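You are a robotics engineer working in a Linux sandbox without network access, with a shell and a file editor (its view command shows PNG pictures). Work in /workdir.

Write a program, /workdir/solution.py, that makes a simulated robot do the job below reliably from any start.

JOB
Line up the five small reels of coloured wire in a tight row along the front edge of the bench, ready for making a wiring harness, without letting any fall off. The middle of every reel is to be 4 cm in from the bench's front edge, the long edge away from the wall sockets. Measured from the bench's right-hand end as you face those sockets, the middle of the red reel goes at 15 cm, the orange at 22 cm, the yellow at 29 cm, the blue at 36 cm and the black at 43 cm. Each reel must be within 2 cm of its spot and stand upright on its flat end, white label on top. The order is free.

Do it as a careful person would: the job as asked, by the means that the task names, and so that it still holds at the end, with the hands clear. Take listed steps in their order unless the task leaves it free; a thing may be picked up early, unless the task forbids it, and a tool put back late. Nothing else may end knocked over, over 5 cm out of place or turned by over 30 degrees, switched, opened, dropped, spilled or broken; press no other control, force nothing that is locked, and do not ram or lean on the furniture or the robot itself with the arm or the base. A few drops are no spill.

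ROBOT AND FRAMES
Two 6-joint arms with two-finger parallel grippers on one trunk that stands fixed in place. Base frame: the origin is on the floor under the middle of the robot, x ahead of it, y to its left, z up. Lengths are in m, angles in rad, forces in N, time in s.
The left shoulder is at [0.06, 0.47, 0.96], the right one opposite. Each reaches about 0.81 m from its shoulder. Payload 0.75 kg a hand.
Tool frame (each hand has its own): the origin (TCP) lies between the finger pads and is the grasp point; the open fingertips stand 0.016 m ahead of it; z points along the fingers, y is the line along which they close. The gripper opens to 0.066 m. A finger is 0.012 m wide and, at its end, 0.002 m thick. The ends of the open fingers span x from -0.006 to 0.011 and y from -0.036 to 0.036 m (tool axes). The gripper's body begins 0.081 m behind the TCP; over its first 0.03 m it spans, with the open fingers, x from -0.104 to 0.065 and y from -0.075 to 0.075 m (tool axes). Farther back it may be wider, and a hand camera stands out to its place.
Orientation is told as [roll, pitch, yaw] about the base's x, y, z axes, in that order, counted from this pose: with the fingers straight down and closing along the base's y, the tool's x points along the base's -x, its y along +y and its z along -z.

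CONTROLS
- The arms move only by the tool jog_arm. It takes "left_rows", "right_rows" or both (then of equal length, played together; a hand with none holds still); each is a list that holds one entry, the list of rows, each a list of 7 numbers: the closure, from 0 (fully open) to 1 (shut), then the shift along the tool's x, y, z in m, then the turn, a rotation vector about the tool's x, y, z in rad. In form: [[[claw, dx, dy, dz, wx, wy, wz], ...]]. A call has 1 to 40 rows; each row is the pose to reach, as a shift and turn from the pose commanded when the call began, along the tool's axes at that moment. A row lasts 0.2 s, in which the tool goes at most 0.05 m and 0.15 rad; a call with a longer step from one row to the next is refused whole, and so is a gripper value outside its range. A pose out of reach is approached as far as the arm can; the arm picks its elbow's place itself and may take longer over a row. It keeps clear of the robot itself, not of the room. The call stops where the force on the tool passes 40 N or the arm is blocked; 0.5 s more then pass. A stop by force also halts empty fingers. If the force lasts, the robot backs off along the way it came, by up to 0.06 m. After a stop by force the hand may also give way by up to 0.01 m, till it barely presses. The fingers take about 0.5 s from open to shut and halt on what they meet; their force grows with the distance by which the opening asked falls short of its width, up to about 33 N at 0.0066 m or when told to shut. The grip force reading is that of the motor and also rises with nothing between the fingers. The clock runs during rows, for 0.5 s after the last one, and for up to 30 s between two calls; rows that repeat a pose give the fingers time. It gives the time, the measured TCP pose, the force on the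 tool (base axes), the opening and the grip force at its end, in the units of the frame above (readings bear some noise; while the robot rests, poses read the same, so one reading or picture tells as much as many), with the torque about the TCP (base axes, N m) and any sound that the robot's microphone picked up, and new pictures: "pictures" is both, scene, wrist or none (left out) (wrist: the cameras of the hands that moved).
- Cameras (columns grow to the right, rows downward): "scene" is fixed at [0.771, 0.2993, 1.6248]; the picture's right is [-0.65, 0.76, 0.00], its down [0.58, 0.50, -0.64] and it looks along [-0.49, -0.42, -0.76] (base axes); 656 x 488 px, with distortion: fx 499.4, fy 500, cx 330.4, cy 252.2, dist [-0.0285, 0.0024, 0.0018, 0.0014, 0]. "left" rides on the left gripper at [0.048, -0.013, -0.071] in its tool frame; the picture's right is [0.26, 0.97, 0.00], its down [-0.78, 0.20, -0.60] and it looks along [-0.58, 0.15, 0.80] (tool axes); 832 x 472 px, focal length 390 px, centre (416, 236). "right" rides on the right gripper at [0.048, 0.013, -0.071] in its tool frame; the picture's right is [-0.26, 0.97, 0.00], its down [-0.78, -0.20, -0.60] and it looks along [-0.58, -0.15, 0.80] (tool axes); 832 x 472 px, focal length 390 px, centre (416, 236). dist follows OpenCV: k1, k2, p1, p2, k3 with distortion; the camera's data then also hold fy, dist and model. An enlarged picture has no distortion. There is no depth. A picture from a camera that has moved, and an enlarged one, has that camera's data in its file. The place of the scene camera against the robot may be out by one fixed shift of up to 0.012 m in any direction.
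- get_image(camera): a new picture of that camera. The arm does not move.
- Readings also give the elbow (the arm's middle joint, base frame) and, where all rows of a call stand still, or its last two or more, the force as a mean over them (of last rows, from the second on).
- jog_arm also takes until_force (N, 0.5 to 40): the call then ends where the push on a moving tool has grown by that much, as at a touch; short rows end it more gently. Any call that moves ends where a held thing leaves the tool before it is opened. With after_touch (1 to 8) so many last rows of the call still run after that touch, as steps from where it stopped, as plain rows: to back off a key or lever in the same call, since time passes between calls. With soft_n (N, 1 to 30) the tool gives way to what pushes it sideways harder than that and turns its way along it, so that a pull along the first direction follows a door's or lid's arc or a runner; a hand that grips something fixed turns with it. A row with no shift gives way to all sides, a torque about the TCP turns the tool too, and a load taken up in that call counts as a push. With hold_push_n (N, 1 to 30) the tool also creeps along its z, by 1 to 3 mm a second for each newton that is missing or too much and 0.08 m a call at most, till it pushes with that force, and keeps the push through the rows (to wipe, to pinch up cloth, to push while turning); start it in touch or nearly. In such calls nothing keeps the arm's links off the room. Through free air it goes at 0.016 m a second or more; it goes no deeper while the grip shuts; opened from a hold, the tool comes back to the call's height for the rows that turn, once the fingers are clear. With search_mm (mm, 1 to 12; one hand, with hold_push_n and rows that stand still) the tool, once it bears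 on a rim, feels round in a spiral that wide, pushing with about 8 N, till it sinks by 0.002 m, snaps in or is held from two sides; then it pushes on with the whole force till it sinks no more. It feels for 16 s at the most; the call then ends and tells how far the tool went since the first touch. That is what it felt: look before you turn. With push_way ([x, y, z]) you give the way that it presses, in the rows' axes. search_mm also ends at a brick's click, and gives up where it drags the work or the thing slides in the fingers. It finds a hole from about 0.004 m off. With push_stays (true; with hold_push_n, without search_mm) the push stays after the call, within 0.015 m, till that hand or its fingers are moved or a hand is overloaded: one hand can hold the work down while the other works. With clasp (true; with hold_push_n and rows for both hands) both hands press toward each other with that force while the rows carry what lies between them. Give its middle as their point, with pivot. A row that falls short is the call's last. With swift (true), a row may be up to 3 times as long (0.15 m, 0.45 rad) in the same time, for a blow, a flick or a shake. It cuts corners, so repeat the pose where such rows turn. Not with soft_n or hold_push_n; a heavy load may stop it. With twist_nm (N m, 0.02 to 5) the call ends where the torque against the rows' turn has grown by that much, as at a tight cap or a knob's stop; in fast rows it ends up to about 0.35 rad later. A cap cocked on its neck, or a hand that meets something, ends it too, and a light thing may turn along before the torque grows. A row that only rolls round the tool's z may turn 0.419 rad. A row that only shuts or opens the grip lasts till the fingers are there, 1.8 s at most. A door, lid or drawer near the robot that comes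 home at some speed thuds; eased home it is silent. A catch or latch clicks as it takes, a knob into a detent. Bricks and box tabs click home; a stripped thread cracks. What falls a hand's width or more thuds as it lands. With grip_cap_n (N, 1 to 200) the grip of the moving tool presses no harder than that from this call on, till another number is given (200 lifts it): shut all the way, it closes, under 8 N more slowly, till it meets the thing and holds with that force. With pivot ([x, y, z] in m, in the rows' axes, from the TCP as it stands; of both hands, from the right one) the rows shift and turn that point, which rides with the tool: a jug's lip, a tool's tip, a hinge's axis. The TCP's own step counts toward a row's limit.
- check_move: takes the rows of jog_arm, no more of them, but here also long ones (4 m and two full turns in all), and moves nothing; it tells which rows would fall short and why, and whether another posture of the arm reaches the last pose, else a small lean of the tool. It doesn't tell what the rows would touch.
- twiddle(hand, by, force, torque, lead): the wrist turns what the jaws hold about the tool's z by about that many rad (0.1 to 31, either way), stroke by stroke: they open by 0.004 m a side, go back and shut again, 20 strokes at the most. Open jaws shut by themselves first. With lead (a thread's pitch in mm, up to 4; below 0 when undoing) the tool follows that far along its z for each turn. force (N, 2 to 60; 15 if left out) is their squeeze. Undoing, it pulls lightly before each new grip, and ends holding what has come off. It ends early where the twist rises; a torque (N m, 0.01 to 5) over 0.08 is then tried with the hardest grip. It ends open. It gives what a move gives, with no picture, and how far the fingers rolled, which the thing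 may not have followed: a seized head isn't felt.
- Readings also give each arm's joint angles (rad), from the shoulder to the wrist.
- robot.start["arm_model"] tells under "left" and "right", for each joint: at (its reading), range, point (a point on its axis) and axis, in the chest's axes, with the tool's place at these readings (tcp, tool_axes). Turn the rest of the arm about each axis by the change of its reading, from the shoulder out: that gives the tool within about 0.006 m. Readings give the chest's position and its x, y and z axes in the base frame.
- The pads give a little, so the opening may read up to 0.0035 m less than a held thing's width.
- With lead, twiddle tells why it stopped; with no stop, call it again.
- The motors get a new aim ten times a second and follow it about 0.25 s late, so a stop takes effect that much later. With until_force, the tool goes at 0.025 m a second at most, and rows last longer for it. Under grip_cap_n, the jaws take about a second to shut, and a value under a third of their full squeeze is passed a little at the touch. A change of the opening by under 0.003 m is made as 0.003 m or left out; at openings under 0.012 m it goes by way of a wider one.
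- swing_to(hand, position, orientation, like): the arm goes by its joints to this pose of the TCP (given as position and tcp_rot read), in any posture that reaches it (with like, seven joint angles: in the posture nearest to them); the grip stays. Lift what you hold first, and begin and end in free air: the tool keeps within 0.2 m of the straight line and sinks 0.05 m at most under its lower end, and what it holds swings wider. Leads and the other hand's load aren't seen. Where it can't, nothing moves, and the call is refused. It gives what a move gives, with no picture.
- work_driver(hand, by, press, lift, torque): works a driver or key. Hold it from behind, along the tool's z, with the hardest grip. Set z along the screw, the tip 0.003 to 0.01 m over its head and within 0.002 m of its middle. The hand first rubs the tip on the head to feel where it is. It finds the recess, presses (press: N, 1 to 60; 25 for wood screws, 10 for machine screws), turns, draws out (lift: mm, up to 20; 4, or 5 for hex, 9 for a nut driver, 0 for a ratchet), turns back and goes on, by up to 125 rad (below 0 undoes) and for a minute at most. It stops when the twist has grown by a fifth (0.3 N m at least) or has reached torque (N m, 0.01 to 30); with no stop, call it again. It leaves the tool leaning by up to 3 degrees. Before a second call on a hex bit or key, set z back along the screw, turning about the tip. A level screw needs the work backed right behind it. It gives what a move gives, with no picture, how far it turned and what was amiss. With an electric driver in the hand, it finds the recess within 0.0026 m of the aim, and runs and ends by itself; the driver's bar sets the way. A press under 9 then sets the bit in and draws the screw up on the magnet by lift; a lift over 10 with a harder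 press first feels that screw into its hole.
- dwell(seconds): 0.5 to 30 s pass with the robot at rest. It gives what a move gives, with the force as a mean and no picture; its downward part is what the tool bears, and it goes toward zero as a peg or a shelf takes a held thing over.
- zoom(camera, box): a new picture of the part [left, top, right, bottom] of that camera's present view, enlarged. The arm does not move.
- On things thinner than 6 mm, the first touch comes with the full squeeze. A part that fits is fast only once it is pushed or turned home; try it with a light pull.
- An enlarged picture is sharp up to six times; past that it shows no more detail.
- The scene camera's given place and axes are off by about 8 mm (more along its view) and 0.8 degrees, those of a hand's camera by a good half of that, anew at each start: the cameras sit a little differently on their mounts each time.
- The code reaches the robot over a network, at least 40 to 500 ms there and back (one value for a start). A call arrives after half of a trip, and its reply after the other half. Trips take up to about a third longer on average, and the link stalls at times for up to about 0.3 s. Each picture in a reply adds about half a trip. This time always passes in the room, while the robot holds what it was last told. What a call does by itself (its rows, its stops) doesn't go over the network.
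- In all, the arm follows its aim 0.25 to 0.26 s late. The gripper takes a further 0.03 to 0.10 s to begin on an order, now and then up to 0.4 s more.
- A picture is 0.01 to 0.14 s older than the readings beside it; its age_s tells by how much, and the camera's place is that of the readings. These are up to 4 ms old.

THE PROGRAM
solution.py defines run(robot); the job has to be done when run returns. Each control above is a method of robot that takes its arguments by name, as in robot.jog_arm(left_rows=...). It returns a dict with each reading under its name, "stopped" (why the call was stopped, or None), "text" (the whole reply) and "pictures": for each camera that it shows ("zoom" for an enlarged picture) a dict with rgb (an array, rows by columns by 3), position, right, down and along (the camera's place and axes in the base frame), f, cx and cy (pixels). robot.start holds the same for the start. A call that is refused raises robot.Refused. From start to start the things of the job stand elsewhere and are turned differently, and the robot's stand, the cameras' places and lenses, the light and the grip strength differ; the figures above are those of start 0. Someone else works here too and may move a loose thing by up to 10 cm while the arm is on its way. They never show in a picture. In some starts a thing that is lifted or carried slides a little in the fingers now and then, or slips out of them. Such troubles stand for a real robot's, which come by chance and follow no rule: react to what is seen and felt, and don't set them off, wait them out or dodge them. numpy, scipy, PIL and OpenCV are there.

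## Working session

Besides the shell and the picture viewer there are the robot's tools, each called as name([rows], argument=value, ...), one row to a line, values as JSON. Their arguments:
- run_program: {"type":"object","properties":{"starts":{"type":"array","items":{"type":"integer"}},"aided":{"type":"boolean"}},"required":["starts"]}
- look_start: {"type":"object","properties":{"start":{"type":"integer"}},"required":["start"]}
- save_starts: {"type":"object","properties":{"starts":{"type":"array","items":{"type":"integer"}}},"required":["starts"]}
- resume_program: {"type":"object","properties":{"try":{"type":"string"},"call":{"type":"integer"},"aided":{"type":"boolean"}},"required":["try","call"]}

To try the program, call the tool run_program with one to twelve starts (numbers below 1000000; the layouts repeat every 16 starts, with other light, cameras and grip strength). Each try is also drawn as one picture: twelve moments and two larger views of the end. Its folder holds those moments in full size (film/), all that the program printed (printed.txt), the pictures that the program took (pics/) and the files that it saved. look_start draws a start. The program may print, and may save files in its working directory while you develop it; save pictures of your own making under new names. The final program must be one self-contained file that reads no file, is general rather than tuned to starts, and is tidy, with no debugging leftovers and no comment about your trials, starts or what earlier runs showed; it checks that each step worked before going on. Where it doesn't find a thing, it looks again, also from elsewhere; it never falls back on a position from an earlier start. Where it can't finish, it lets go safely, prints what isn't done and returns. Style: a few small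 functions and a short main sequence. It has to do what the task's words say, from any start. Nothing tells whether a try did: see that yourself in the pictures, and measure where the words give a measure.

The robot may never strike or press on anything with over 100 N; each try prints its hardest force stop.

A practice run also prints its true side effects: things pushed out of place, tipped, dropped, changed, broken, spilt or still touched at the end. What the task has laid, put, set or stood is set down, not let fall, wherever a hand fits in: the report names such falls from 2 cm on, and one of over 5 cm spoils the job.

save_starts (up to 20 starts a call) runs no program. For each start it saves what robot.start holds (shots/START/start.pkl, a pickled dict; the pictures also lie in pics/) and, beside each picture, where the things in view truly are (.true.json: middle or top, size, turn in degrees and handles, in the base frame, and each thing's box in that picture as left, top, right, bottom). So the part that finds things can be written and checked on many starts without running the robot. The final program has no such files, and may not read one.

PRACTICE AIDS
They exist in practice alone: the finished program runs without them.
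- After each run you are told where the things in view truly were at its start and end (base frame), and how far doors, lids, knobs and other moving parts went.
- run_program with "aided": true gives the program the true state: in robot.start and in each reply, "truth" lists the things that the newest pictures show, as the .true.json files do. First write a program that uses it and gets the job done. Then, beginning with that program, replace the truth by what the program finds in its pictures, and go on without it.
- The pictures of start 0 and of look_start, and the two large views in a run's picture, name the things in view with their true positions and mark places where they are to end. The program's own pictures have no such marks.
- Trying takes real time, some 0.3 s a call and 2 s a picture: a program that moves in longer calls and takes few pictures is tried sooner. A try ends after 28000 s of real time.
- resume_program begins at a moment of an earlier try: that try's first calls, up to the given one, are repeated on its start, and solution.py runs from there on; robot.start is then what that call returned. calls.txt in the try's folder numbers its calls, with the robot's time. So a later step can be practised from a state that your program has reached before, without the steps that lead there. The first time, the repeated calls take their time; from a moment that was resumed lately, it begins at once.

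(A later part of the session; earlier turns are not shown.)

```bash
cd /workdir; ls; ls dev; wc -l dev/core.py; cat dev/core.py
```

```text
dev
pics
runs
shots
solution.py
start0
D.pkl
core.py
core_v1.py
ev1.py
ev10.py
ev11.py
ev2.py
ev3.py
ev4.py
ev5.py
ev6.py
ev7.py
ev8.py
ev9.py
held.py
reg.py
reg2.py
reg3.py
summ.py
tail.py
test_far.py
vis.py
791 dev/core.py
"""Line up five wire reels along the front edge of the bench.

The right hand's camera maps the reels against the bench's corner. One reel at a time is then
taken under the eye of a hand camera, carried just above the bench and set down; after each the
bench is mapped again. Points on the bench are complex numbers: the real part is the distance in
from the front edge, the imaginary part the distance from the right-hand end.
"""
from collections import Counter, namedtuple

import cv2
import numpy as np
from scipy.ndimage import map_coordinates
from scipy.optimize import least_squares
from scipy.sparse.csgraph import dijkstra
from scipy.spatial.transform import Rotation

SPOTS = {"red": 0.04 + 0.15j, "orange": 0.04 + 0.22j, "yellow": 0.04 + 0.29j,
         "blue": 0.04 + 0.36j, "black": 0.04 + 0.43j}
HUES = {"red": 358, "orange": 18, "yellow": 44, "blue": 220}
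RADIUS, WIRE_RADIUS, HOLE_RADIUS, HEIGHT = 0.028, 0.024, 0.0089, 0.030
MAT_INSET = 0.0045           # bare wood between the mat and the bench's front edge
GLOW = 0.2                   # px by which a white label looks wider than it is
GRIP_DEPTH = 0.008           # of the TCP under the label
CARRY_LOW, CARRY_OVER = 0.015, 0.040
NEAT, GOOD_ENOUGH, ALLOWED = 0.008, 0.014, 0.020
MAX_MOVES = 24

OPEN, SHUT = 0.0, 1.0
UP = np.array([0.0, 0.0, 1.0])
FINGERS_DOWN = np.diag([-1.0, 1.0, -1.0])
UPPER_ARM, FOREARM, HAND = 0.306, 0.300, 0.200
# Outline of an open fingertip as the hand's camera sees it (tool frame), as three edges.
FINGER_EDGES = np.array([[[0.0125, 0.0455, -0.010], [0.0069, 0.0355, 0.016]],
                         [[0.0061, 0.0330, 0.016], [-0.0028, 0.0330, 0.016]],
                         [[-0.0028, 0.0330, 0.016], [-0.0079, 0.0330, -0.015]]])
# Where the overview is taken from, tried in turn: the hand's point over the bench and its lean.
LOOKS = [(-0.10 + 0.19j, 0.19), (-0.10 + 0.25j, 0.40), (-0.15 + 0.11j, 0.16), (-0.04 + 0.22j, 0.32),
         (-0.19 + 0.26j, 0.22), (-0.04 + 0.05j, 0.08), (-0.12 + 0.34j, 0.50)]
STOPS = [depth + 1j * along for depth in (0.125, 0.15) for along in np.arange(0.15, 0.5, 0.025)]
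LEANS = np.radians([10, 20, 25, 30, 35, 40, 45, 50, 55])
FLAT_LEAN = np.radians(42)   # beyond it the gripper's body comes down to the reels' height

Move = namedtuple("Move", "cost colour arm start goal lean yaws")


class Trouble(Exception):
    """A step did not work; the hand lets go and the bench is looked at afresh."""


def turn(axes, angles):
    return Rotation.from_euler(axes, angles).as_matrix()


def attitude(yaw, lean):
    """Tool axes with the fingers leaning forward by lean, toward the heading yaw."""
    return turn("ZY", [yaw, -lean]) @ FINGERS_DOWN


def flat(point):
    return point[..., 0] + 1j * point[..., 1]


def solid(point, z):
    return np.stack(np.broadcast_arrays(np.real(point), np.imag(point), z), -1)


# ---------------------------------------------------------------- pictures

def sample(image, pixels):
    return map_coordinates(image, [pixels[..., 1], pixels[..., 0]], order=1, mode="nearest")


def ellipse_points(ellipse, scale):
    (x, y), (width, height), angle = ellipse
    around = np.linspace(0, 2 * np.pi, 72, endpoint=False)
    points = (width * np.cos(around) + 1j * height * np.sin(around)) * scale / 2
    return solid(points * np.exp(1j * np.radians(angle)) + complex(x, y), 0)[:, :2]


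def off_ellipse(points, ellipse):
    """About how many pixels the points lie from an ellipse."""
    middle, (width, height), angle = ellipse
    arms = flat(points - middle) / np.exp(1j * np.radians(angle))
    return abs(arms) * abs(1 - 0.5 / (np.hypot(arms.real / (width + 1e-9), arms.imag / (height + 1e-9)) + 1e-9))


def best_ellipse(points):
    """The ellipse on which most of the points lie, and which those are."""
    points = np.float32(points)
    draws = np.random.default_rng(0).random((120, len(points))).argsort(1)[:, :6]
    near = max((off_ellipse(points, cv2.fitEllipse(points[draw])) < 1 for draw in draws), key=np.sum)
    ellipse = cv2.fitEllipse(points[near] if near.sum() > 5 else points)
    return ellipse, off_ellipse(points, ellipse) < 1


def find_holes(white):
    """Ellipses of the dark round spots that have a wide bright ring about them."""
    holes = []
    for level in (20, 35, 55, 80, 110):
        for contour in cv2.findContours(np.uint8(white < level), cv2.RETR_LIST, cv2.CHAIN_APPROX_NONE)[0]:
            if not 10 <= len(contour) < 400:
                continue
            middle, (short, long), angle = cv2.fitEllipse(contour)
            hole = middle, (short + 1, long + 1), angle
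            if not (0 < 0.12 * long < short and abs(cv2.contourArea(contour) / (np.pi * short * long / 4) - 1) < 0.12):
                continue
            ring = sample(white, ellipse_points(hole, 1.8))
            if np.percentile(ring, 15) > 1.6 * level > 3 * sample(white, ellipse_points(hole, 0.3)).mean():
                holes = [other for other in holes if np.linalg.norm(np.subtract(other[0], middle)) > short] + [hole]
    return holes


def trace_rim(white, light, middle, guess):
    """Sub-pixel points of a label's rim, from a guess of it; hidden parts are left out."""
    spokes = middle + np.linspace(0.75, 1.3, 56)[:, None] * (guess - middle)[:, None]
    along = sample(white, spokes)
    edge = 2 + np.argmax(along[:, :-4] - along[:, 4:], 1)
    ellipse, near = best_ellipse(spokes[np.arange(len(spokes)), edge])
    if near.sum() < 36:
        return guess[:0]
    rim = ellipse_points(ellipse, 1)
    outward = (np.roll(rim, -1, 0) - np.roll(rim, 1, 0))[:, ::-1] * [1, -1]
    outward /= np.linalg.norm(outward, axis=1, keepdims=True)
    across = sample(light, rim[:, None] + np.linspace(-3, 3, 25)[:, None] * outward[:, None])
    inside, outside = across[:, :3].mean(1), across[:, -3:].mean(1)
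    clear = outside < 0.45 * inside
    share = (across[clear] - outside[clear, None]) / (inside - outside)[clear, None]
    rim = rim[clear] + ((np.clip(share, 0, 1).mean(1, keepdims=True) - 0.5) * 6.25 - GLOW) * outward[clear]
    return rim[best_ellipse(rim)[1]] if len(rim) >= 36 else rim


def circle_middle(points):
    terms = np.column_stack([2 * points.real, 2 * points.imag, np.ones(len(points))])
    return complex(*np.linalg.lstsq(terms, abs(points) ** 2, rcond=None)[0][:2])


def fit_labels(bundles):
    """From the rays to the rims of level labels: the turn that makes the rays' axes truly upright,
    and the labels' depth under the camera."""
    def misfit(guess):
        level, errors = Rotation.from_rotvec([*guess[:2], 0]).as_matrix(), []
        for rays in bundles:
            rays = rays @ level.T
            points = flat(rays) / -rays[:, 2] * guess[2]
            errors.append((abs(points - circle_middle(points)) - RADIUS) * -rays[:, 2] / guess[2])
        return np.concatenate([*errors, guess[:2] * 0.003])

    points = flat(bundles[0]) / bundles[0][:, 2]
    depth = RADIUS / abs(points - circle_middle(points)).mean()
    fit = least_squares(misfit, [0, 0, depth], loss="soft_l1", f_scale=0.0006, x_scale=0.01, gtol=None)
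    return Rotation.from_rotvec([*fit.x[:2], 0]).as_matrix(), fit.x[2]


class View:
    """A picture, levelled about the point pivot by the labels in it, and their middles. Only labels
    of one height count: the usual one or, for a lifted reel, the highest."""

    def __init__(self, picture, pivot, mount_shift=0, lifted=False):
        self.rgb = picture["rgb"]
        self.lens = np.array([[picture["f"], 0, picture["cx"] - 0.5],
                              [0, picture.get("fy", picture["f"]), picture["cy"] - 0.5], [0, 0, 1]])
        self.distortion = np.asarray(picture.get("dist", np.zeros(5)), float)
        self.axes = np.column_stack([picture["right"], picture["down"], picture["along"]])
        self.place, self.level, self.labels = picture["position"], np.eye(3), np.zeros((0, 3))
        rims, depths = [], []
        for rim in self.find_rims():
            level, depth = fit_labels([self.rays(rim)])
            if level[2, 2] > np.cos(0.25):
                rims.append(rim)
                depths.append(depth)
        if rims:
            usual = np.sort(depths)[0 if lifted else (len(depths) - 1) // 2]
            rims = [rim for rim, depth in zip(rims, depths) if abs(depth / usual - 1) < 0.04]
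            self.level, depth = fit_labels([self.rays(rim) for rim in rims])
        self.axes = self.level @ self.axes
        self.place = pivot + self.level @ (picture["position"] + mount_shift - pivot)
        if rims:
            top = self.place[2] - depth
            self.labels = solid(np.array([circle_middle(self.on_plane(rim, top)) for rim in rims]), top)

    def rays(self, pixels):
        plain = cv2.undistortPoints(np.float64(pixels).reshape(-1, 1, 2), self.lens, self.distortion)[:, 0]
        rays = np.column_stack([plain, np.ones(len(plain))]) @ self.axes.T
        return rays / np.linalg.norm(rays, axis=1, keepdims=True)

    def on_plane(self, pixels, z):
        rays = self.rays(pixels)
        return flat(self.place + rays * ((z - self.place[2]) / rays[:, 2:]))

    def pixels(self, points):
        seen = (points - self.place) @ self.axes
        return cv2.projectPoints(seen, np.zeros(3), np.zeros(3), self.lens, self.distortion)[0][:, 0]

    def find_rims(self):
        """Rims of the white labels, each found from the dark hole in its middle."""
        smooth = cv2.GaussianBlur(np.float32(self.rgb), (0, 0), 0.7)
        white, light = np.maximum(2 * smooth.min(2) - smooth.max(2), 0), np.float32(self.rgb.min(2)) ** 2.2
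        below = self.place[2] - 1
        for hole in find_holes(white):
            if self.rays(ellipse_points(hole, 3.5))[:, 2].max() < -0.05:
                ring = self.on_plane(ellipse_points(hole, 1), below)
                guess = self.pixels(solid(ring.mean() + (ring - ring.mean()) * RADIUS / HOLE_RADIUS, below))
                rim = trace_rim(white, light, np.array(hole[0]), guess)
                if len(rim) >= 48 and self.rays(rim)[:, 2].max() < -0.05:
                    yield rim

    def colours_at(self, points):
        """The colours of those points that lie within the picture."""
        pixels = self.pixels(points).round().astype(int)
        pixels = pixels[((pixels >= 0) & (pixels < self.rgb.shape[1::-1])).all(1)]
        return self.rgb[pixels[:, 1], pixels[:, 0]].astype(float)

    def wire_tint(self, label):
        """The wire's colour as a share of the label's white, or None where too little of it shows."""
        toward = np.angle(flat(self.place - label)) + np.linspace(-0.8, 0.8, 15)[:, None]
        wire = solid(flat(label) + WIRE_RADIUS * np.exp(1j * toward), label[2] - np.linspace(0.008, 0.024, 9))
        wire = wire.reshape(-1, 3)
        over = flat(wire + (self.place - wire) * ((label[2] - wire[:, 2:]) / (self.place[2] - wire[:, 2:])))
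        wire = wire[abs(over[:, None] - flat(self.labels)).min(1) > RADIUS + 0.003]
        seen = self.colours_at(wire) if len(wire) else []
        if len(seen) < 20:
            return None
        paper = self.colours_at(solid(flat(label) + 0.02 * np.exp(1j * np.arange(40)), label[2]))
        return np.median(seen, 0) / np.median(paper, 0)

    def wire_colour(self, label):
        tint = self.wire_tint(label)
        if tint is None:
            return None
        hue, saturation, _ = cv2.cvtColor(np.float32([[tint]]), cv2.COLOR_RGB2HSV)[0, 0]
        if saturation < 0.3 or np.ptp(tint) < 0.06:
            return "black"
        return min(HUES, key=lambda name: abs((hue - HUES[name] + 180) % 360 - 180))


def mat_outline(view):
    """Points of the outline of the wine-red mat round the reels, on the bench's plane."""
    def redness(rgb):
        return ((rgb[..., 0] + rgb[..., 2]) / 2 - rgb[..., 1]) / (rgb.sum(-1) + 30)

    top = view.labels[0, 2] - HEIGHT
    around = (flat(view.labels)[:, None] + 0.06 * np.exp(1j * np.arange(40))).ravel()
    usual = np.percentile(redness(view.colours_at(solid(around, top))), 70)
    mat = redness(cv2.GaussianBlur(np.float32(view.rgb), (0, 0), 1)) > 0.45 * usual
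    contours, _ = cv2.findContours(np.uint8(mat), cv2.RETR_EXTERNAL, cv2.CHAIN_APPROX_NONE)
    pixels = np.vstack([np.zeros((0, 2))] + [c[:, 0] for c in contours if cv2.contourArea(c) > 1500])
    pixels = pixels[((pixels > 2) & (pixels < np.subtract(mat.shape[::-1], 3))).all(1)]
    return view.on_plane(pixels, top) if len(pixels) else np.zeros(0, complex)


def on_line(values, below):
    """Marks the thickest cluster among the values under a bound."""
    ranked = np.sort(values[values < below])
    if not len(ranked):
        return np.zeros(len(values), bool)
    low = ranked[np.argmax(np.searchsorted(ranked, ranked + 0.004) - np.arange(len(ranked)))]
    return (values >= low) & (values <= low + 0.004)


def find_corner(view):
    """The bench's right front corner and the direction inward from its front edge, or None."""
    outline, reels = mat_outline(view), flat(view.labels)
    outline = outline[abs(outline - reels.mean()) < 0.7]

    def front_of(inward):
        return on_line((outline / inward).real, (reels / inward).real.min() - 0.01)

    inward = max(np.exp(1j * np.radians(np.arange(-25, 25, 0.25))), key=lambda way: front_of(way).sum())
    front = outline[front_of(inward)] / inward
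    if len(front) < 120:
        return None
    inward *= np.exp(-1j * np.polyfit(front.imag, front.real, 1)[0])
    front, outline = outline[front_of(inward)] / inward, outline / inward
    side = outline[abs(outline.real - front.real.mean() - 0.08) < 0.075]
    side = side[on_line(side.imag, (reels / inward).imag.min() - 0.01)]
    if len(side) < 40 or abs(front.imag - side.imag.mean()).min() > 0.02:
        return None
    return complex(front.real.mean() - MAT_INSET, side.imag.mean()) * inward, inward


def find_mount_shift(shots):
    """How far a hand's camera sits from its stated place (tool axes), from the outline of the
    open fingers in shots of (picture, TCP, tool axes)."""
    edges = np.concatenate([FINGER_EDGES, FINGER_EDGES[:, ::-1] * [1, -1, 1]])
    way = np.repeat(edges[:, 1] - edges[:, 0], 12, 0)
    points = np.repeat(edges[:, 0], 12, 0) + way * np.tile(np.linspace(0.1, 0.9, 12), 6)[:, None]

    def contrast(shot, shifts, width):
        picture, tcp, tool = shot
        axes = np.column_stack([picture["right"], picture["down"], picture["along"]])

        def pixels(places):
            seen = (tcp + places @ tool.T - picture["position"]) @ axes
            return seen[..., :2] / seen[..., 2:] * picture["f"] + [picture["cx"] - 0.5, picture["cy"] - 0.5]

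        across = (pixels(points + 0.01 * way) - pixels(points))[:, ::-1] * [-1, 1]
        across *= width / np.linalg.norm(across, axis=1, keepdims=True)
< truncated lines 328-495 >
...place in self.ties.items())))

    def inward(self):
        hands, points, places = self.all_ties()
        total = 0.005 * self.rough_inward
        for hand in set(hands):
            own = hands == hand
            total += np.vdot(points[own] - points[own].mean(), places[own] - places[own].mean())
        return total / abs(total)

    def place(self, arm, point):
        hands, points, places = self.all_ties()
        weights = np.where(hands == arm.hand, 1, 0.01) / (abs(points - point) ** 2 + 0.05 ** 2) ** 2
        return np.average(places + (point - points) * self.inward(), weights=weights)


def rough_middle(robot):
    """About where the reels stand, from the start's pictures; failing that, straight ahead."""
    for picture in (robot.start["pictures"][camera] for camera in ("scene", "right", "left")):
        labels = View(picture, picture["position"]).labels
        if len(labels):
            return labels.mean(0)
    return np.add(robot.start["chest position"], [0.45, 0, -0.15])


def map_view(view, arm, bench, known):
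    """The reels that a view shows, as points on the bench. The view has to show the bench's corner
    too, or two reels whose points are known."""
    colours = [view.wire_colour(label) for label in view.labels]
    places = {colour: flat(label) for colour, label in zip(colours, view.labels) if colour and colours.count(colour) == 1}
    shared = np.array([(known[colour], places[colour]) for colour in places if colour in known])
    found = find_corner(view) if len(view.labels) > 1 else None
    if found:
        corner, inward = found
        bench.rough_inward, bench.level, bench.top = inward, view.level, view.labels[0, 2]
        bench.rough_tie = arm.hand, (flat(arm.tcp) - corner) / inward, flat(arm.tcp)
    elif len(shared) > 1:
        inward = np.exp(1j * np.angle(np.vdot(*(shared - shared.mean(0)).T)))
        corner = np.mean(shared[:, 1] - shared[:, 0] * inward)
    else:
        return {}
    return {colour: (place - corner) / inward for colour, place in places.items()}


def survey(arms, bench):
    """Map the reels from above, with the fingers shut and open and from several places."""
    arms["left"].park()
    arm, reels = arms["right"], {}
    for point, lean in LOOKS:
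        tool = bench.level.T @ turn("ZYZ", [np.angle(bench.inward()), -lean, 0.26]) @ FINGERS_DOWN
        try:
            arm.swing(solid(bench.place(arm, point), bench.top + 0.335), tool)
        except Trouble as trouble:
            print(trouble)
            continue
        for grip in (SHUT, OPEN):
            arm.set_grip(grip)
            if len(reels) < len(SPOTS):
                reels.update(map_view(arm.look(), arm, bench, reels))
        if len(reels) == len(SPOTS):
            break
    return reels


# ---------------------------------------------------------------- planning

def grips(arm, bench, point, others):
    """For each lean, the cost of the best grip on a reel at this point, and that grip's yaw."""
    out = bench.place(arm, point) - flat(arm.shoulder)
    swivel, lean = np.radians(np.arange(-70, 71, 10)), LEANS[:, None]
    heading = out / abs(out) * np.exp(1j * swivel)
    span = np.hypot(abs(out - HAND * np.sin(lean) * heading), bench.top + HAND * np.cos(lean) - arm.shoulder[2])
    cost = 2 * lean + 12 * np.maximum(lean - 0.55, 0) + swivel ** 2 * (0.3 + 6 * lean ** 2)
    cost = np.where(span < 0.582, cost + (np.maximum(span - 0.54, 0) / 0.015) ** 2, np.inf)
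    body = np.where(lean > FLAT_LEAN, 0.05, -1)
    for offset, radius in ((0.037j - 0.005, 0.012), (-0.037j - 0.005, 0.012), (0.03j - 0.11, body), (-0.03j - 0.11, body)):
        part = point + offset * heading / bench.inward()
        for other in others:
            cost = cost + (np.maximum(0.02 - (abs(part - other) - RADIUS - radius), 0) / 0.008) ** 2
    return cost.min(1), np.angle(heading)[cost.argmin(1)]


def best_move(arms, bench, colour, start, goal, others):
    """The hand, lean and yaws that suit both ends of a move best, shunning grips that have failed."""
    moves = []
    for arm in arms.values():
        (pick_cost, pick_yaw), (put_cost, put_yaw) = (grips(arm, bench, point, others) for point in (start, goal))
        cost = pick_cost + put_cost + [2 * arm.failures[colour, lean] ** 2 for lean in LEANS]
        k = np.argmin(cost)
        moves.append(Move(cost[k], colour, arm, start, goal, LEANS[k], (pick_yaw[k], put_yaw[k])))
    return min(moves, key=lambda move: move.cost)


def room_at(point, others):
    return min((abs(point - other) for other in others), default=1) - 2 * RADIUS


def route(start, goal, others):
    """Corners of a way that keeps well off the other reels and the edge; none if there is no way."""
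    grid = np.arange(0.06, 0.21, 0.0125)[:, None] + 1j * np.arange(0.08, 0.62, 0.0125)
    nodes = np.concatenate([[start, goal], grid.ravel()])
    legs = nodes - nodes[:, None]
    room = np.ones(legs.shape)
    for other in others:
        share = np.clip(((other - nodes[:, None]) * legs.conj()).real / (abs(legs) ** 2 + 1e-12), 0, 1)
        room = np.minimum(room, abs(nodes[:, None] + share * legs - other) - 2 * RADIUS)
    tightest = min(0.012, room[0, 0] - 0.001, room[1, 1] - 0.001)
    ends = np.minimum(np.diag(room), np.diag(room)[:, None])
    cost = 0.02 + abs(legs) * (1 + np.maximum(0.03 - room, 0) / 0.004) + 30 * np.maximum(np.minimum(ends, 0.03) - room, 0)
    total, before = dijkstra(np.where(room > tightest, cost, 0), indices=1, return_predecessors=True)
    if not np.isfinite(total[0]):
        return []
    corners = [0]
    while corners[-1] != 1:
        corners.append(before[corners[-1]])
    return list(nodes[corners])


def moves_of(arms, bench, reels, colour):
    """The moves that bring a reel on: to its spot, or to a free stop from which the other arm can
    go on or which clears another reel's spot."""
    start, spot = reels[colour], SPOTS[colour]
    others = [point for name, point in reels.items() if name != colour]
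    goal = max(spot + 0.002j * np.array([0, 1, -1, 2, -2]), key=lambda point: min(room_at(point, others), 0.011))
    free = room_at(goal, others) > 0.006
    if not free and room_at(start, [point for name, point in SPOTS.items() if name != colour]) > 0.014:
        return
    hindrance = 20 if not free else 0 if route(start, goal, others) else 10
    if free:
        move = best_move(arms, bench, colour, start, goal, others)
        yield move._replace(cost=move.cost + hindrance)
    for stop in STOPS:
        if room_at(stop, others) > 0.03 and abs(stop - start) > 0.03:
            first = best_move(arms, bench, colour, start, stop, others)
            second = best_move(arms, bench, colour, stop, spot, others if free else [])
            yield first._replace(cost=first.cost + second.cost + hindrance + 2)


def plan(arms, bench, reels, wanted):
    """The easiest next move of one of the wanted reels, or None."""
    moves = [move for colour in wanted for move in moves_of(arms, bench, reels, colour) if np.isfinite(move.cost)]
    return min(moves, key=lambda move: move.cost, default=None)


# ---------------------------------------------------------------- moving a reel

def sight(arm, colour, expected, within):
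    """The middle of the label near where it is expected, and the levelling turn of that view."""
    view = arm.look()
    for label in view.labels:
        if np.linalg.norm(label - expected) < within and view.wire_colour(label) in (colour, None):
            return label, view.level
    raise Trouble(f"the {colour} reel is not where it was")


def hover(move, bench, upright):
    """Close in on the reel along the fingers, correcting by sight; gives the last sight of it."""
    arm = move.arm
    expected = solid(bench.place(arm, move.start), bench.top)
    arm.swing(expected - 0.11 * upright[:, 2] + 0.02 * UP, upright)
    label, level = sight(arm, move.colour, expected, 0.045)
    bench.ties[arm.hand, move.start] = flat(label)
    if abs(flat(label - expected)) > 0.018:
        raise Trouble(f"the {move.colour} reel is not quite where it was mapped")
    for _ in range(4):
        arm.settle(label - GRIP_DEPTH * UP - 0.046 * upright[:, 2], level.T @ upright, 0.002)
        label, level = sight(arm, move.colour, label, 0.012)
        off = (label - GRIP_DEPTH * UP - arm.tcp) @ level @ arm.tool
        if abs(off[1]) < 0.003 and abs(off[0]) < 0.007:
            bench.ties[arm.hand, move.start] = flat(label)
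            return label, level
    raise Trouble(f"the hand does not come to rest over the {move.colour} reel")


def pick(move, bench):
    """Grip the reel by its flanges; gives the turn that levels the hand."""
    arm, upright = move.arm, attitude(move.yaws[0], move.lean)
    label, level = hover(move, bench, upright)
    tcp = label - GRIP_DEPTH * UP
    arm.move(tcp, level.T @ upright, step=0.008)
    arm.settle(tcp, level.T @ upright, 0.003)
    if np.linalg.norm(tcp - arm.tcp) > 0.007:
        raise Trouble(f"the fingers do not get down beside the {move.colour} reel")
    arm.set_grip(SHUT)
    if not arm.holds_reel():
        raise Trouble(f"the fingers closed to {arm.width:.3f} m, not on the {move.colour} reel")
    return level


def check_hold(arm):
    if not arm.holds_reel():
        raise Trouble("the reel slipped out of the fingers")


def held_offset(arm):
    """From the TCP to the middle of the held reel's label, seen from above; zero where it does not show."""
    offsets = [label - arm.tcp for label in arm.look().labels]
    return next((flat(offset) for offset in offsets if np.linalg.norm(offset) < 0.025), 0)


def carry(move, bench, level, others):
    """Lift the reel a little and bring it over its goal, round the other reels where they are all
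    known and leave a way, else over them; gives the reel's offset in the fingers."""
    arm, corners = move.arm, route(move.start, move.goal, others)
    low = corners and len(others) == len(SPOTS) - 1 and move.lean < FLAT_LEAN
    height = arm.tcp[2] + (CARRY_LOW if low else CARRY_OVER)
    arm.settle(solid(flat(arm.tcp), height), level.T @ attitude(move.yaws[0], move.lean), 0.003)
    check_hold(arm)
    corners = np.array([flat(arm.tcp)] + [bench.place(arm, corner) for corner in corners[1:] or [move.goal]])
    gone = np.concatenate([[0], np.cumsum(abs(np.diff(corners)))])
    count = 2 + int(gone[-1] / 0.012 + abs(move.yaws[1] - move.yaws[0]) / 0.2)
    path = [(solid(np.interp(share * gone[-1], gone, corners), height),
             level.T @ attitude(np.interp(share, [0.1, 0.7], move.yaws), move.lean))
            for share in np.linspace(0, 1, count + 1)[1:]]
    arm.follow(path)
    check_hold(arm)
    offset = held_offset(arm)
    arm.settle(solid(corners[-1] - offset, height), path[-1][1], 0.002)
    check_hold(arm)
    return offset


def set_down(arm, height):
    """Lower the held reel till the bench stops it, with the TCP at about this height, and stop pressing."""
    aim, tool = solid(flat(arm.tcp), min(height, arm.tcp[2]) - 0.006), arm.tool
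    for _ in range(5):
        arm.move(aim, tool, step=0.005)
        if arm.tcp[2] > height + 0.02:
            raise Trouble("the reel meets something above the bench")
        if arm.tcp[2] - aim[2] > 0.004:
            return arm.relax()
        aim = solid(flat(aim), arm.tcp[2] - 0.007)
    raise Trouble("the reel does not meet the bench")


def withdraw(arm):
    """Open the fingers and draw them back along their length, then upward."""
    arm.set_grip(OPEN)
    tool = arm.tool
    arm.move(arm.tcp - 0.035 * tool[:, 2] + 0.01 * UP, tool, step=0.008)
    arm.move(arm.tcp - 0.04 * tool[:, 2] + 0.04 * UP, tool, step=0.025)


def recover(move, bench):
    """Set down a reel that is still held, where it came from if it is high up, and get the hand clear."""
    arm, height = move.arm, bench.top - GRIP_DEPTH
    for _ in range(4):
        try:
            if arm.holds_reel():
                if arm.tcp[2] > height + 0.025:
                    for place in (flat(arm.tcp), bench.place(arm, move.start)):
                        arm.move(solid(place, height + CARRY_OVER), arm.tool)
                set_down(arm, height)
            if arm.tcp[2] < bench.top + 0.06:
                withdraw(arm)
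            return
        except Trouble as trouble:
            print(trouble)
    if arm.tcp[2] < height + 0.02:
        withdraw(arm)
    raise Trouble(f"the {arm.hand} arm keeps being stopped")


def move_reel(arms, bench, reels, move):
    """Do one move; gives the place at which the arm read the reel when it let go, or None."""
    others = [point for colour, point in reels.items() if colour != move.colour]
    for arm in arms.values():
        if arm is not move.arm:
            arm.park()
    try:
        level = pick(move, bench)
        height = move.arm.tcp[2]
        offset = carry(move, bench, level, others)
        set_down(move.arm, height)
        place = flat(move.arm.tcp) + offset
        withdraw(move.arm)
        return place
    except Trouble as trouble:
        print(trouble)
        move.arm.failures[move.colour, move.lean] += 1
        recover(move, bench)
        return None


def misplaced(reels, placings):
    """The reels that are off their spots, and those that crowd the spots of these."""
    off = [colour for colour, point in reels.items()
           if abs(point - SPOTS[colour]) > (NEAT if placings[colour] < 2 else GOOD_ENOUGH)]
    return [colour for colour, point in reels.items()
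            if colour in off or room_at(point, [SPOTS[other] for other in off]) < 0.007]


def line_up(arms, bench):
    """Map, move one reel, and again, till all are on their spots; gives the last map."""
    reels, placings = survey(arms, bench), Counter()
    for _ in range(MAX_MOVES):
        move = plan(arms, bench, reels, misplaced(reels, placings))
        if move is None:
            break
        place = move_reel(arms, bench, reels, move)
        reels = survey(arms, bench)
        point = reels.get(move.colour, np.inf)
        if place is not None and abs(point - move.goal) < ALLOWED:
            bench.ties[move.arm.hand, point] = place
            placings[move.colour] += abs(move.goal - SPOTS[move.colour]) < NEAT
        elif abs(point - move.start) > 0.005:
            bench.ties.pop((move.arm.hand, move.start), None)
    return reels


def report(reels):
    for colour, spot in SPOTS.items():
        if colour not in reels:
            print(f"NOT DONE: the {colour} reel was not seen standing on the bench")
        else:
            off = abs(reels[colour] - spot)
            print(f"{'done' if off < ALLOWED else 'NOT DONE'}: the {colour} reel is {off * 1000:.0f} mm from its spot")


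def run(robot):
    arms = {hand: Arm(robot, hand) for hand in ("left", "right")}
    try:
        for arm in arms.values():
            arm.calibrate()
        report(line_up(arms, Bench(rough_middle(robot))))
    except Trouble as trouble:
        print(f"NOT DONE: the row is not finished, since {trouble}")
```

```bash
cd /workdir/dev; cat tail.py; echo ------; cat test_far.py; echo ------; cat summ.py
```

```text
import pickle, traceback, time as _time
np.set_printoptions(precision=4, suppress=True, linewidth=200)
_print = print
_lines = []
def print(*a):
    t = ' '.join(map(str, a)); _lines.append(t)
    if not t.startswith(('   #', 'survey', 'plan', 'sight', 'held_offset', 'route', 'find_mount', 'done')): _print(t)
class Proxy:
    def __init__(self, robot):
        self._r, self.log, self.n = robot, [], 0
        self.start, self.Refused = robot.start, robot.Refused
    def __getattr__(self, name):
        def call(**kw):
            try:
                r = getattr(self._r, name)(**kw)
            except self.Refused as e:
                self.n += 1; print(f"   #{self.n} {name} REFUSED {e}"); raise
            self.n += 1
            self.log.append((name, kw, {k: v for k, v in r.items() if k != 'pictures'}))
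            h = kw.get('hand') or ('left' if 'left_rows' in kw else 'right' if 'right_rows' in kw else None)
            if h:
                n = len(kw[h + '_rows'][0]) if name == 'jog_arm' else ''
                print(f"   #{self.n} t{r['time']:.1f} {name} {n} {h} p{np.array(r[h+'_position'])} r{np.array(r[h+'_tcp_rot'])} F{np.array(r[h+'_force'])} w{r[h+'_grip_width']} {r['stopped'] or ''} {'SOUND '+r['text'][-200:] if 'ound' in r['text'] or 'thud' in r['text'] else ''}")
            else:
                print(f"   #{self.n} {name} {kw}", *[np.array(t['centre']) for t in r.get('truth', []) if 'reel' in t['name']])
            return r
        return call
def traced(f, show):
    def g(*a, **k):
        r = f(*a, **k)
        print(f.__name__, show(r, *a))
        return r
    return g
def c(z): return f"({z.real*1000:.1f},{z.imag*1000:.1f})"
survey = traced(survey, lambda r, arms, b: {k: c(v) for k, v in r.items()} | {'top': round(b.top, 4), 'yaw': round(np.degrees(np.angle(b.inward())), 2)})
plan = traced(plan, lambda m, *a: m and f"cost {m.cost:.1f} {m.colour} {m.arm.hand} {c(m.start)} -> {c(m.goal)} lean {np.degrees(m.lean):.0f} yaws {np.degrees(m.yaws)}")
sight = traced(sight, lambda r, arm, col, exp, w: f"{r[0]} diff {(r[0]-exp)*1000} level {np.degrees(Rotation.from_matrix(r[1]).as_rotvec())}")
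held_offset = traced(held_offset, lambda r, *a: c(complex(r)))
find_mount_shift = traced(find_mount_shift, lambda r, *a: r)
_run = run
def run(robot):
    p = Proxy(robot)
    try:
        _run(p)
    except Exception:
        print(traceback.format_exc())
    pickle.dump((robot.start.get('truth'), p.log), open('log.pkl', 'wb'))
    open('log.txt', 'w').write('\n'.join(_lines))
------

_line_up = line_up
def line_up(arms, bench):
    reels = survey(arms, bench)
    for colour, goal in (("black", 0.248 + 0.35j),):
      for _ in range(3):
        others = [p for n, p in reels.items() if n != colour]
        move = best_move(arms, bench, colour, reels[colour], goal, others)
        print("plan cost TEST", move.cost, colour, move.arm.hand, np.degrees(move.lean), np.degrees(move.yaws))
        ok = move_reel(arms, bench, reels, move)
        reels = survey(arms, bench)
        if ok is not None: break
    bench.ties.clear()
    return _line_up(arms, bench)
------
import sys,pickle,re,numpy as np
NAMES=['red','orange','yellow','blue','black']
for run in sys.argv[1:]:
    t0,log=pickle.load(open(run+'/log.pkl','rb')); txt=open(run+'/log.txt').read()
    b=[t for t in t0 if 'bench' in t['name']][0]['centre'];corner=complex(b[0]-.423,b[1]-.9)
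    Ts=[(n,[t['centre'] for t in r['truth'] if 'reel' in t['name']]) for n,(nm,kw,r) in enumerate(log,1) if 'truth' in r and nm=='get_image']
    Ts=[(n,np.array(T)) for n,T in Ts if len(T)==5]
    e=(Ts[-1][1][:,0]+1j*Ts[-1][1][:,1]-corner-(.04+1j*np.arange(.15,.44,.07)))*1000
    F=max(np.linalg.norm(r[h+'_force']) for n,k,r in log if 'left_force' in r for h in ('left','right'))
    grips=[n for n,(nm,kw,r) in enumerate(log,1) if any(.02<r.get(h+'_grip_width',0)<.06 for h in('left','right'))]
    jumps=[]
    for (n0,A),(n1,B) in zip(Ts,Ts[1:]):
        if not any(n0-1<=g<=n1 for g in grips):
            for k in range(5):
                if np.linalg.norm(A[k]-B[k])>.0025: jumps.append(f"#{n1} {NAMES[k]} {np.round((complex(*A[k][:2])-corner)*1000)}->{np.round((complex(*B[k][:2])-corner)*1000)}")
    print(run.split('/')[-1],'err',np.abs(e).round(0),'F',round(F),'moves',txt.count('plan cost'),'calls',len(log),jumps)
```

```bash
cd /workdir; sed -n 320,505p dev/core.py
```

```text
        self.command = self.tcp, self.tool

    def read(self, reply):
        self.tcp = np.array(reply[self.hand + "_position"])
        self.tool = turn("xyz", reply[self.hand + "_tcp_rot"]) @ FINGERS_DOWN
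        self.width = reply[self.hand + "_grip_width"]
        if reply["stopped"]:
            self.command = self.aim(self.joints(self.tcp, self.tool), self.tool, np.zeros(3))
            raise Trouble(f"the {self.hand} arm was stopped: {reply['stopped']}")

    def joints(self, tcp, tool):
        """Waist, shoulder and elbow angles for a pose."""
        wrist = tcp - HAND * tool[:, 2] - self.shoulder
        span = min(np.linalg.norm(wrist), UPPER_ARM + FOREARM - 0.005)
        rise = np.arccos((UPPER_ARM ** 2 + span ** 2 - FOREARM ** 2) / (2 * UPPER_ARM * span))
        bend = np.arccos((span ** 2 - UPPER_ARM ** 2 - FOREARM ** 2) / (2 * UPPER_ARM * FOREARM))
        return np.array([np.angle(flat(wrist)), -rise - np.arctan2(wrist[2], abs(flat(wrist))), bend])

    @staticmethod
    def dead_band(joints):
        """Middle and half width of the lead of the command over each joint at rest."""
        out = UPPER_ARM * np.cos(joints[1]) + FOREARM * np.cos(joints[1] + joints[2])
        return np.array([0, -0.0525 * out, -0.0065]), np.array([0.003, 0.0425 * out, 0.0095])

    def aim(self, joints, tool, pull):
        """The command for these joints, with each at pull (-1 to 1) within its dead band."""
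        middle, half = self.dead_band(joints)
        lead = middle + half * pull
        waist, shoulder, elbow = joints + lead
        wrist = turn("ZY", [waist, shoulder]) @ ([UPPER_ARM, 0, 0] + turn("y", elbow) @ [FOREARM, 0, 0])
        tool = turn("ZYZ", [waist, lead[1] + lead[2], -joints[0]]) @ tool
        return self.shoulder + wrist + HAND * tool[:, 2], tool

    def send(self, commands):
        """Play commanded poses, in rows short enough for the arm."""
        poses = [self.command]
        for tcp, tool in commands:
            last_tcp, last_tool = poses[-1]
            twist = Rotation.from_matrix(last_tool.T @ tool).as_rotvec()
            count = 1 + int(max(np.linalg.norm(tcp - last_tcp) / 0.03, np.linalg.norm(twist) / 0.12))
            poses += [(last_tcp + (tcp - last_tcp) * k / count,
                       last_tool @ Rotation.from_rotvec(twist * k / count).as_matrix()) for k in range(1, count + 1)]
        for first in range(1, len(poses), 40):
            base_tcp, base_tool = self.command
            rows = [[self.grip, *((tcp - base_tcp) @ base_tool).tolist(),
                     *Rotation.from_matrix(base_tool.T @ tool).as_rotvec().tolist()]
                    for tcp, tool in poses[first:first + 40]]
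            reply = self.robot.jog_arm(**{self.hand + "_rows": [rows]})
            self.command = poses[first + len(rows) - 1]
            self.read(reply)

    def follow(self, path):
        """Lead the TCP through closely spaced poses."""
        joints, aimed = self.joints(self.tcp, self.tool), self.joints(*self.command)
        middle, half = self.dead_band(joints)
        pull = np.clip((aimed - joints - middle) / half, -1.4, 1.4)
        sag = aimed - joints
        tool = turn("ZYZ", [joints[0], -sag[1] - sag[2], -aimed[0]]) @ self.command[1]
        wrist_error = tool.T @ self.tool
        commands = []
        for tcp, next_tool in path:
            next_joints = self.joints(tcp, next_tool @ wrist_error)
            step = next_joints - joints
            next_pull = np.where(step > 0.001, np.maximum(pull, 0.9), np.where(step < -0.001, np.minimum(pull, -0.9), pull))
            if (next_pull != pull).any():
                commands.append(self.aim(joints, tool, next_pull))
            joints, tool, pull = next_joints, next_tool, next_pull
            commands.append(self.aim(joints, tool, pull))
        self.send(commands + commands[-1:])

    def move(self, tcp, tool, step=0.015):
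        """Go straight to a pose."""
        count = 1 + int(np.linalg.norm(tcp - self.tcp) / step)
        twist = Rotation.from_matrix(tool.T @ self.tool).as_rotvec()
        self.follow([(tcp + (self.tcp - tcp) * left, tool @ Rotation.from_rotvec(twist * left).as_matrix())
                     for left in np.linspace(1, 0, count + 1)[1:]])

    def settle(self, tcp, tool, within):
        for _ in range(4):
            if np.linalg.norm(tcp - self.tcp) < within:
                return
            self.move(tcp, tool)

    def swing(self, tcp, tool):
        """Go to a pose through free air."""
        try:
            reply = self.robot.swing_to(hand=self.hand, position=tcp.tolist(),
                                        orientation=Rotation.from_matrix(tool @ FINGERS_DOWN).as_euler("xyz").tolist(),
                                        like=self.robot.start[self.hand + "_joint angles"])
        except self.robot.Refused as refusal:
            raise Trouble(f"the {self.hand} arm cannot get there: {refusal}") from refusal
        self.command = tcp, tool
        self.read(reply)

    def park(self):
        inward = -np.sign(self.shoulder[1])
        tcp = self.shoulder + [0.20, 0.12 * inward, 0.10]
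        if np.linalg.norm(tcp - self.tcp) > 0.03:
            self.swing(tcp, attitude(0.4 * inward, 0))

    def set_grip(self, grip):
        self.grip = grip
        self.send([self.command] * 3)

    def relax(self):
        """Stop pressing, without moving."""
        self.send([self.aim(self.joints(self.tcp, self.tool), self.tool, np.zeros(3))])

    def holds_reel(self):
        return self.grip == SHUT and abs(self.width - 2 * RADIUS) < 0.007

    def shot(self):
        reply = self.robot.get_image(camera=self.hand)
        return reply["pictures"][self.hand], self.tcp, self.tool

    def look(self):
        picture, tcp, tool = self.shot()
        return View(picture, tcp, tool @ self.mount_shift, self.holds_reel())

    def calibrate(self):
        """Find where the camera sits against the fingers, over several backgrounds."""
        shots = [(self.robot.start["pictures"][self.hand], self.tcp, self.tool)]
        inward = -np.sign(self.shoulder[1])
        for yaw in (0.0, 0.4, -0.4):
            self.swing(self.shoulder + [0.25, 0.25 * inward, 0.08], attitude(yaw * inward, 0))
            shots.append(self.shot())
            shift = find_mount_shift(shots)
            if shift is not None:
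                self.mount_shift = shift
                break
        self.park()


# ---------------------------------------------------------------- the bench

class Bench:
    """Ties points on the bench to the places that the arms read there."""

    def __init__(self, middle):
        self.top = middle[2]
        self.rough_inward, self.level = 1 + 0j, np.eye(3)
        self.rough_tie = "right", 0.16 + 0.35j, flat(middle)
        self.ties = {}

    def all_ties(self):
        return map(np.array, zip(self.rough_tie, *((*key, place) for key, place in self.ties.items())))

    def inward(self):
        hands, points, places = self.all_ties()
        total = 0.005 * self.rough_inward
        for hand in set(hands):
            own = hands == hand
            total += np.vdot(points[own] - points[own].mean(), places[own] - places[own].mean())
        return total / abs(total)

    def place(self, arm, point):
        hands, points, places = self.all_ties()
        weights = np.where(hands == arm.hand, 1, 0.01) / (abs(points - point) ** 2 + 0.05 ** 2) ** 2
        return np.average(places + (point - points) * self.inward(), weights=weights)


def rough_middle(robot):
    """About where the reels stand, from the start's pictures; failing that, straight ahead."""
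    for picture in (robot.start["pictures"][camera] for camera in ("scene", "right", "left")):
        labels = View(picture, picture["position"]).labels
        if len(labels):
            return labels.mean(0)
    return np.add(robot.start["chest position"], [0.45, 0, -0.15])


def map_view(view, arm, bench, known):
    """The reels that a view shows, as points on the bench. The view has to show the bench's corner
    too, or two reels whose points are known."""
    colours = [view.wire_colour(label) for label in view.labels]
    places = {colour: flat(label) for colour, label in zip(colours, view.labels) if colour and colours.count(colour) == 1}
    shared = np.array([(known[colour], places[colour]) for colour in places if colour in known])
    found = find_corner(view) if len(view.labels) > 1 else None
    if found:
        corner, inward = found
        bench.rough_inward, bench.level, bench.top = inward, view.level, view.labels[0, 2]
        bench.rough_tie = arm.hand, (flat(arm.tcp) - corner) / inward, flat(arm.tcp)
    elif len(shared) > 1:
        inward = np.exp(1j * np.angle(np.vdot(*(shared - shared.mean(0)).T)))
        corner = np.mean(shared[:, 1] - shared[:, 0] * inward)
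    else:
        return {}
```

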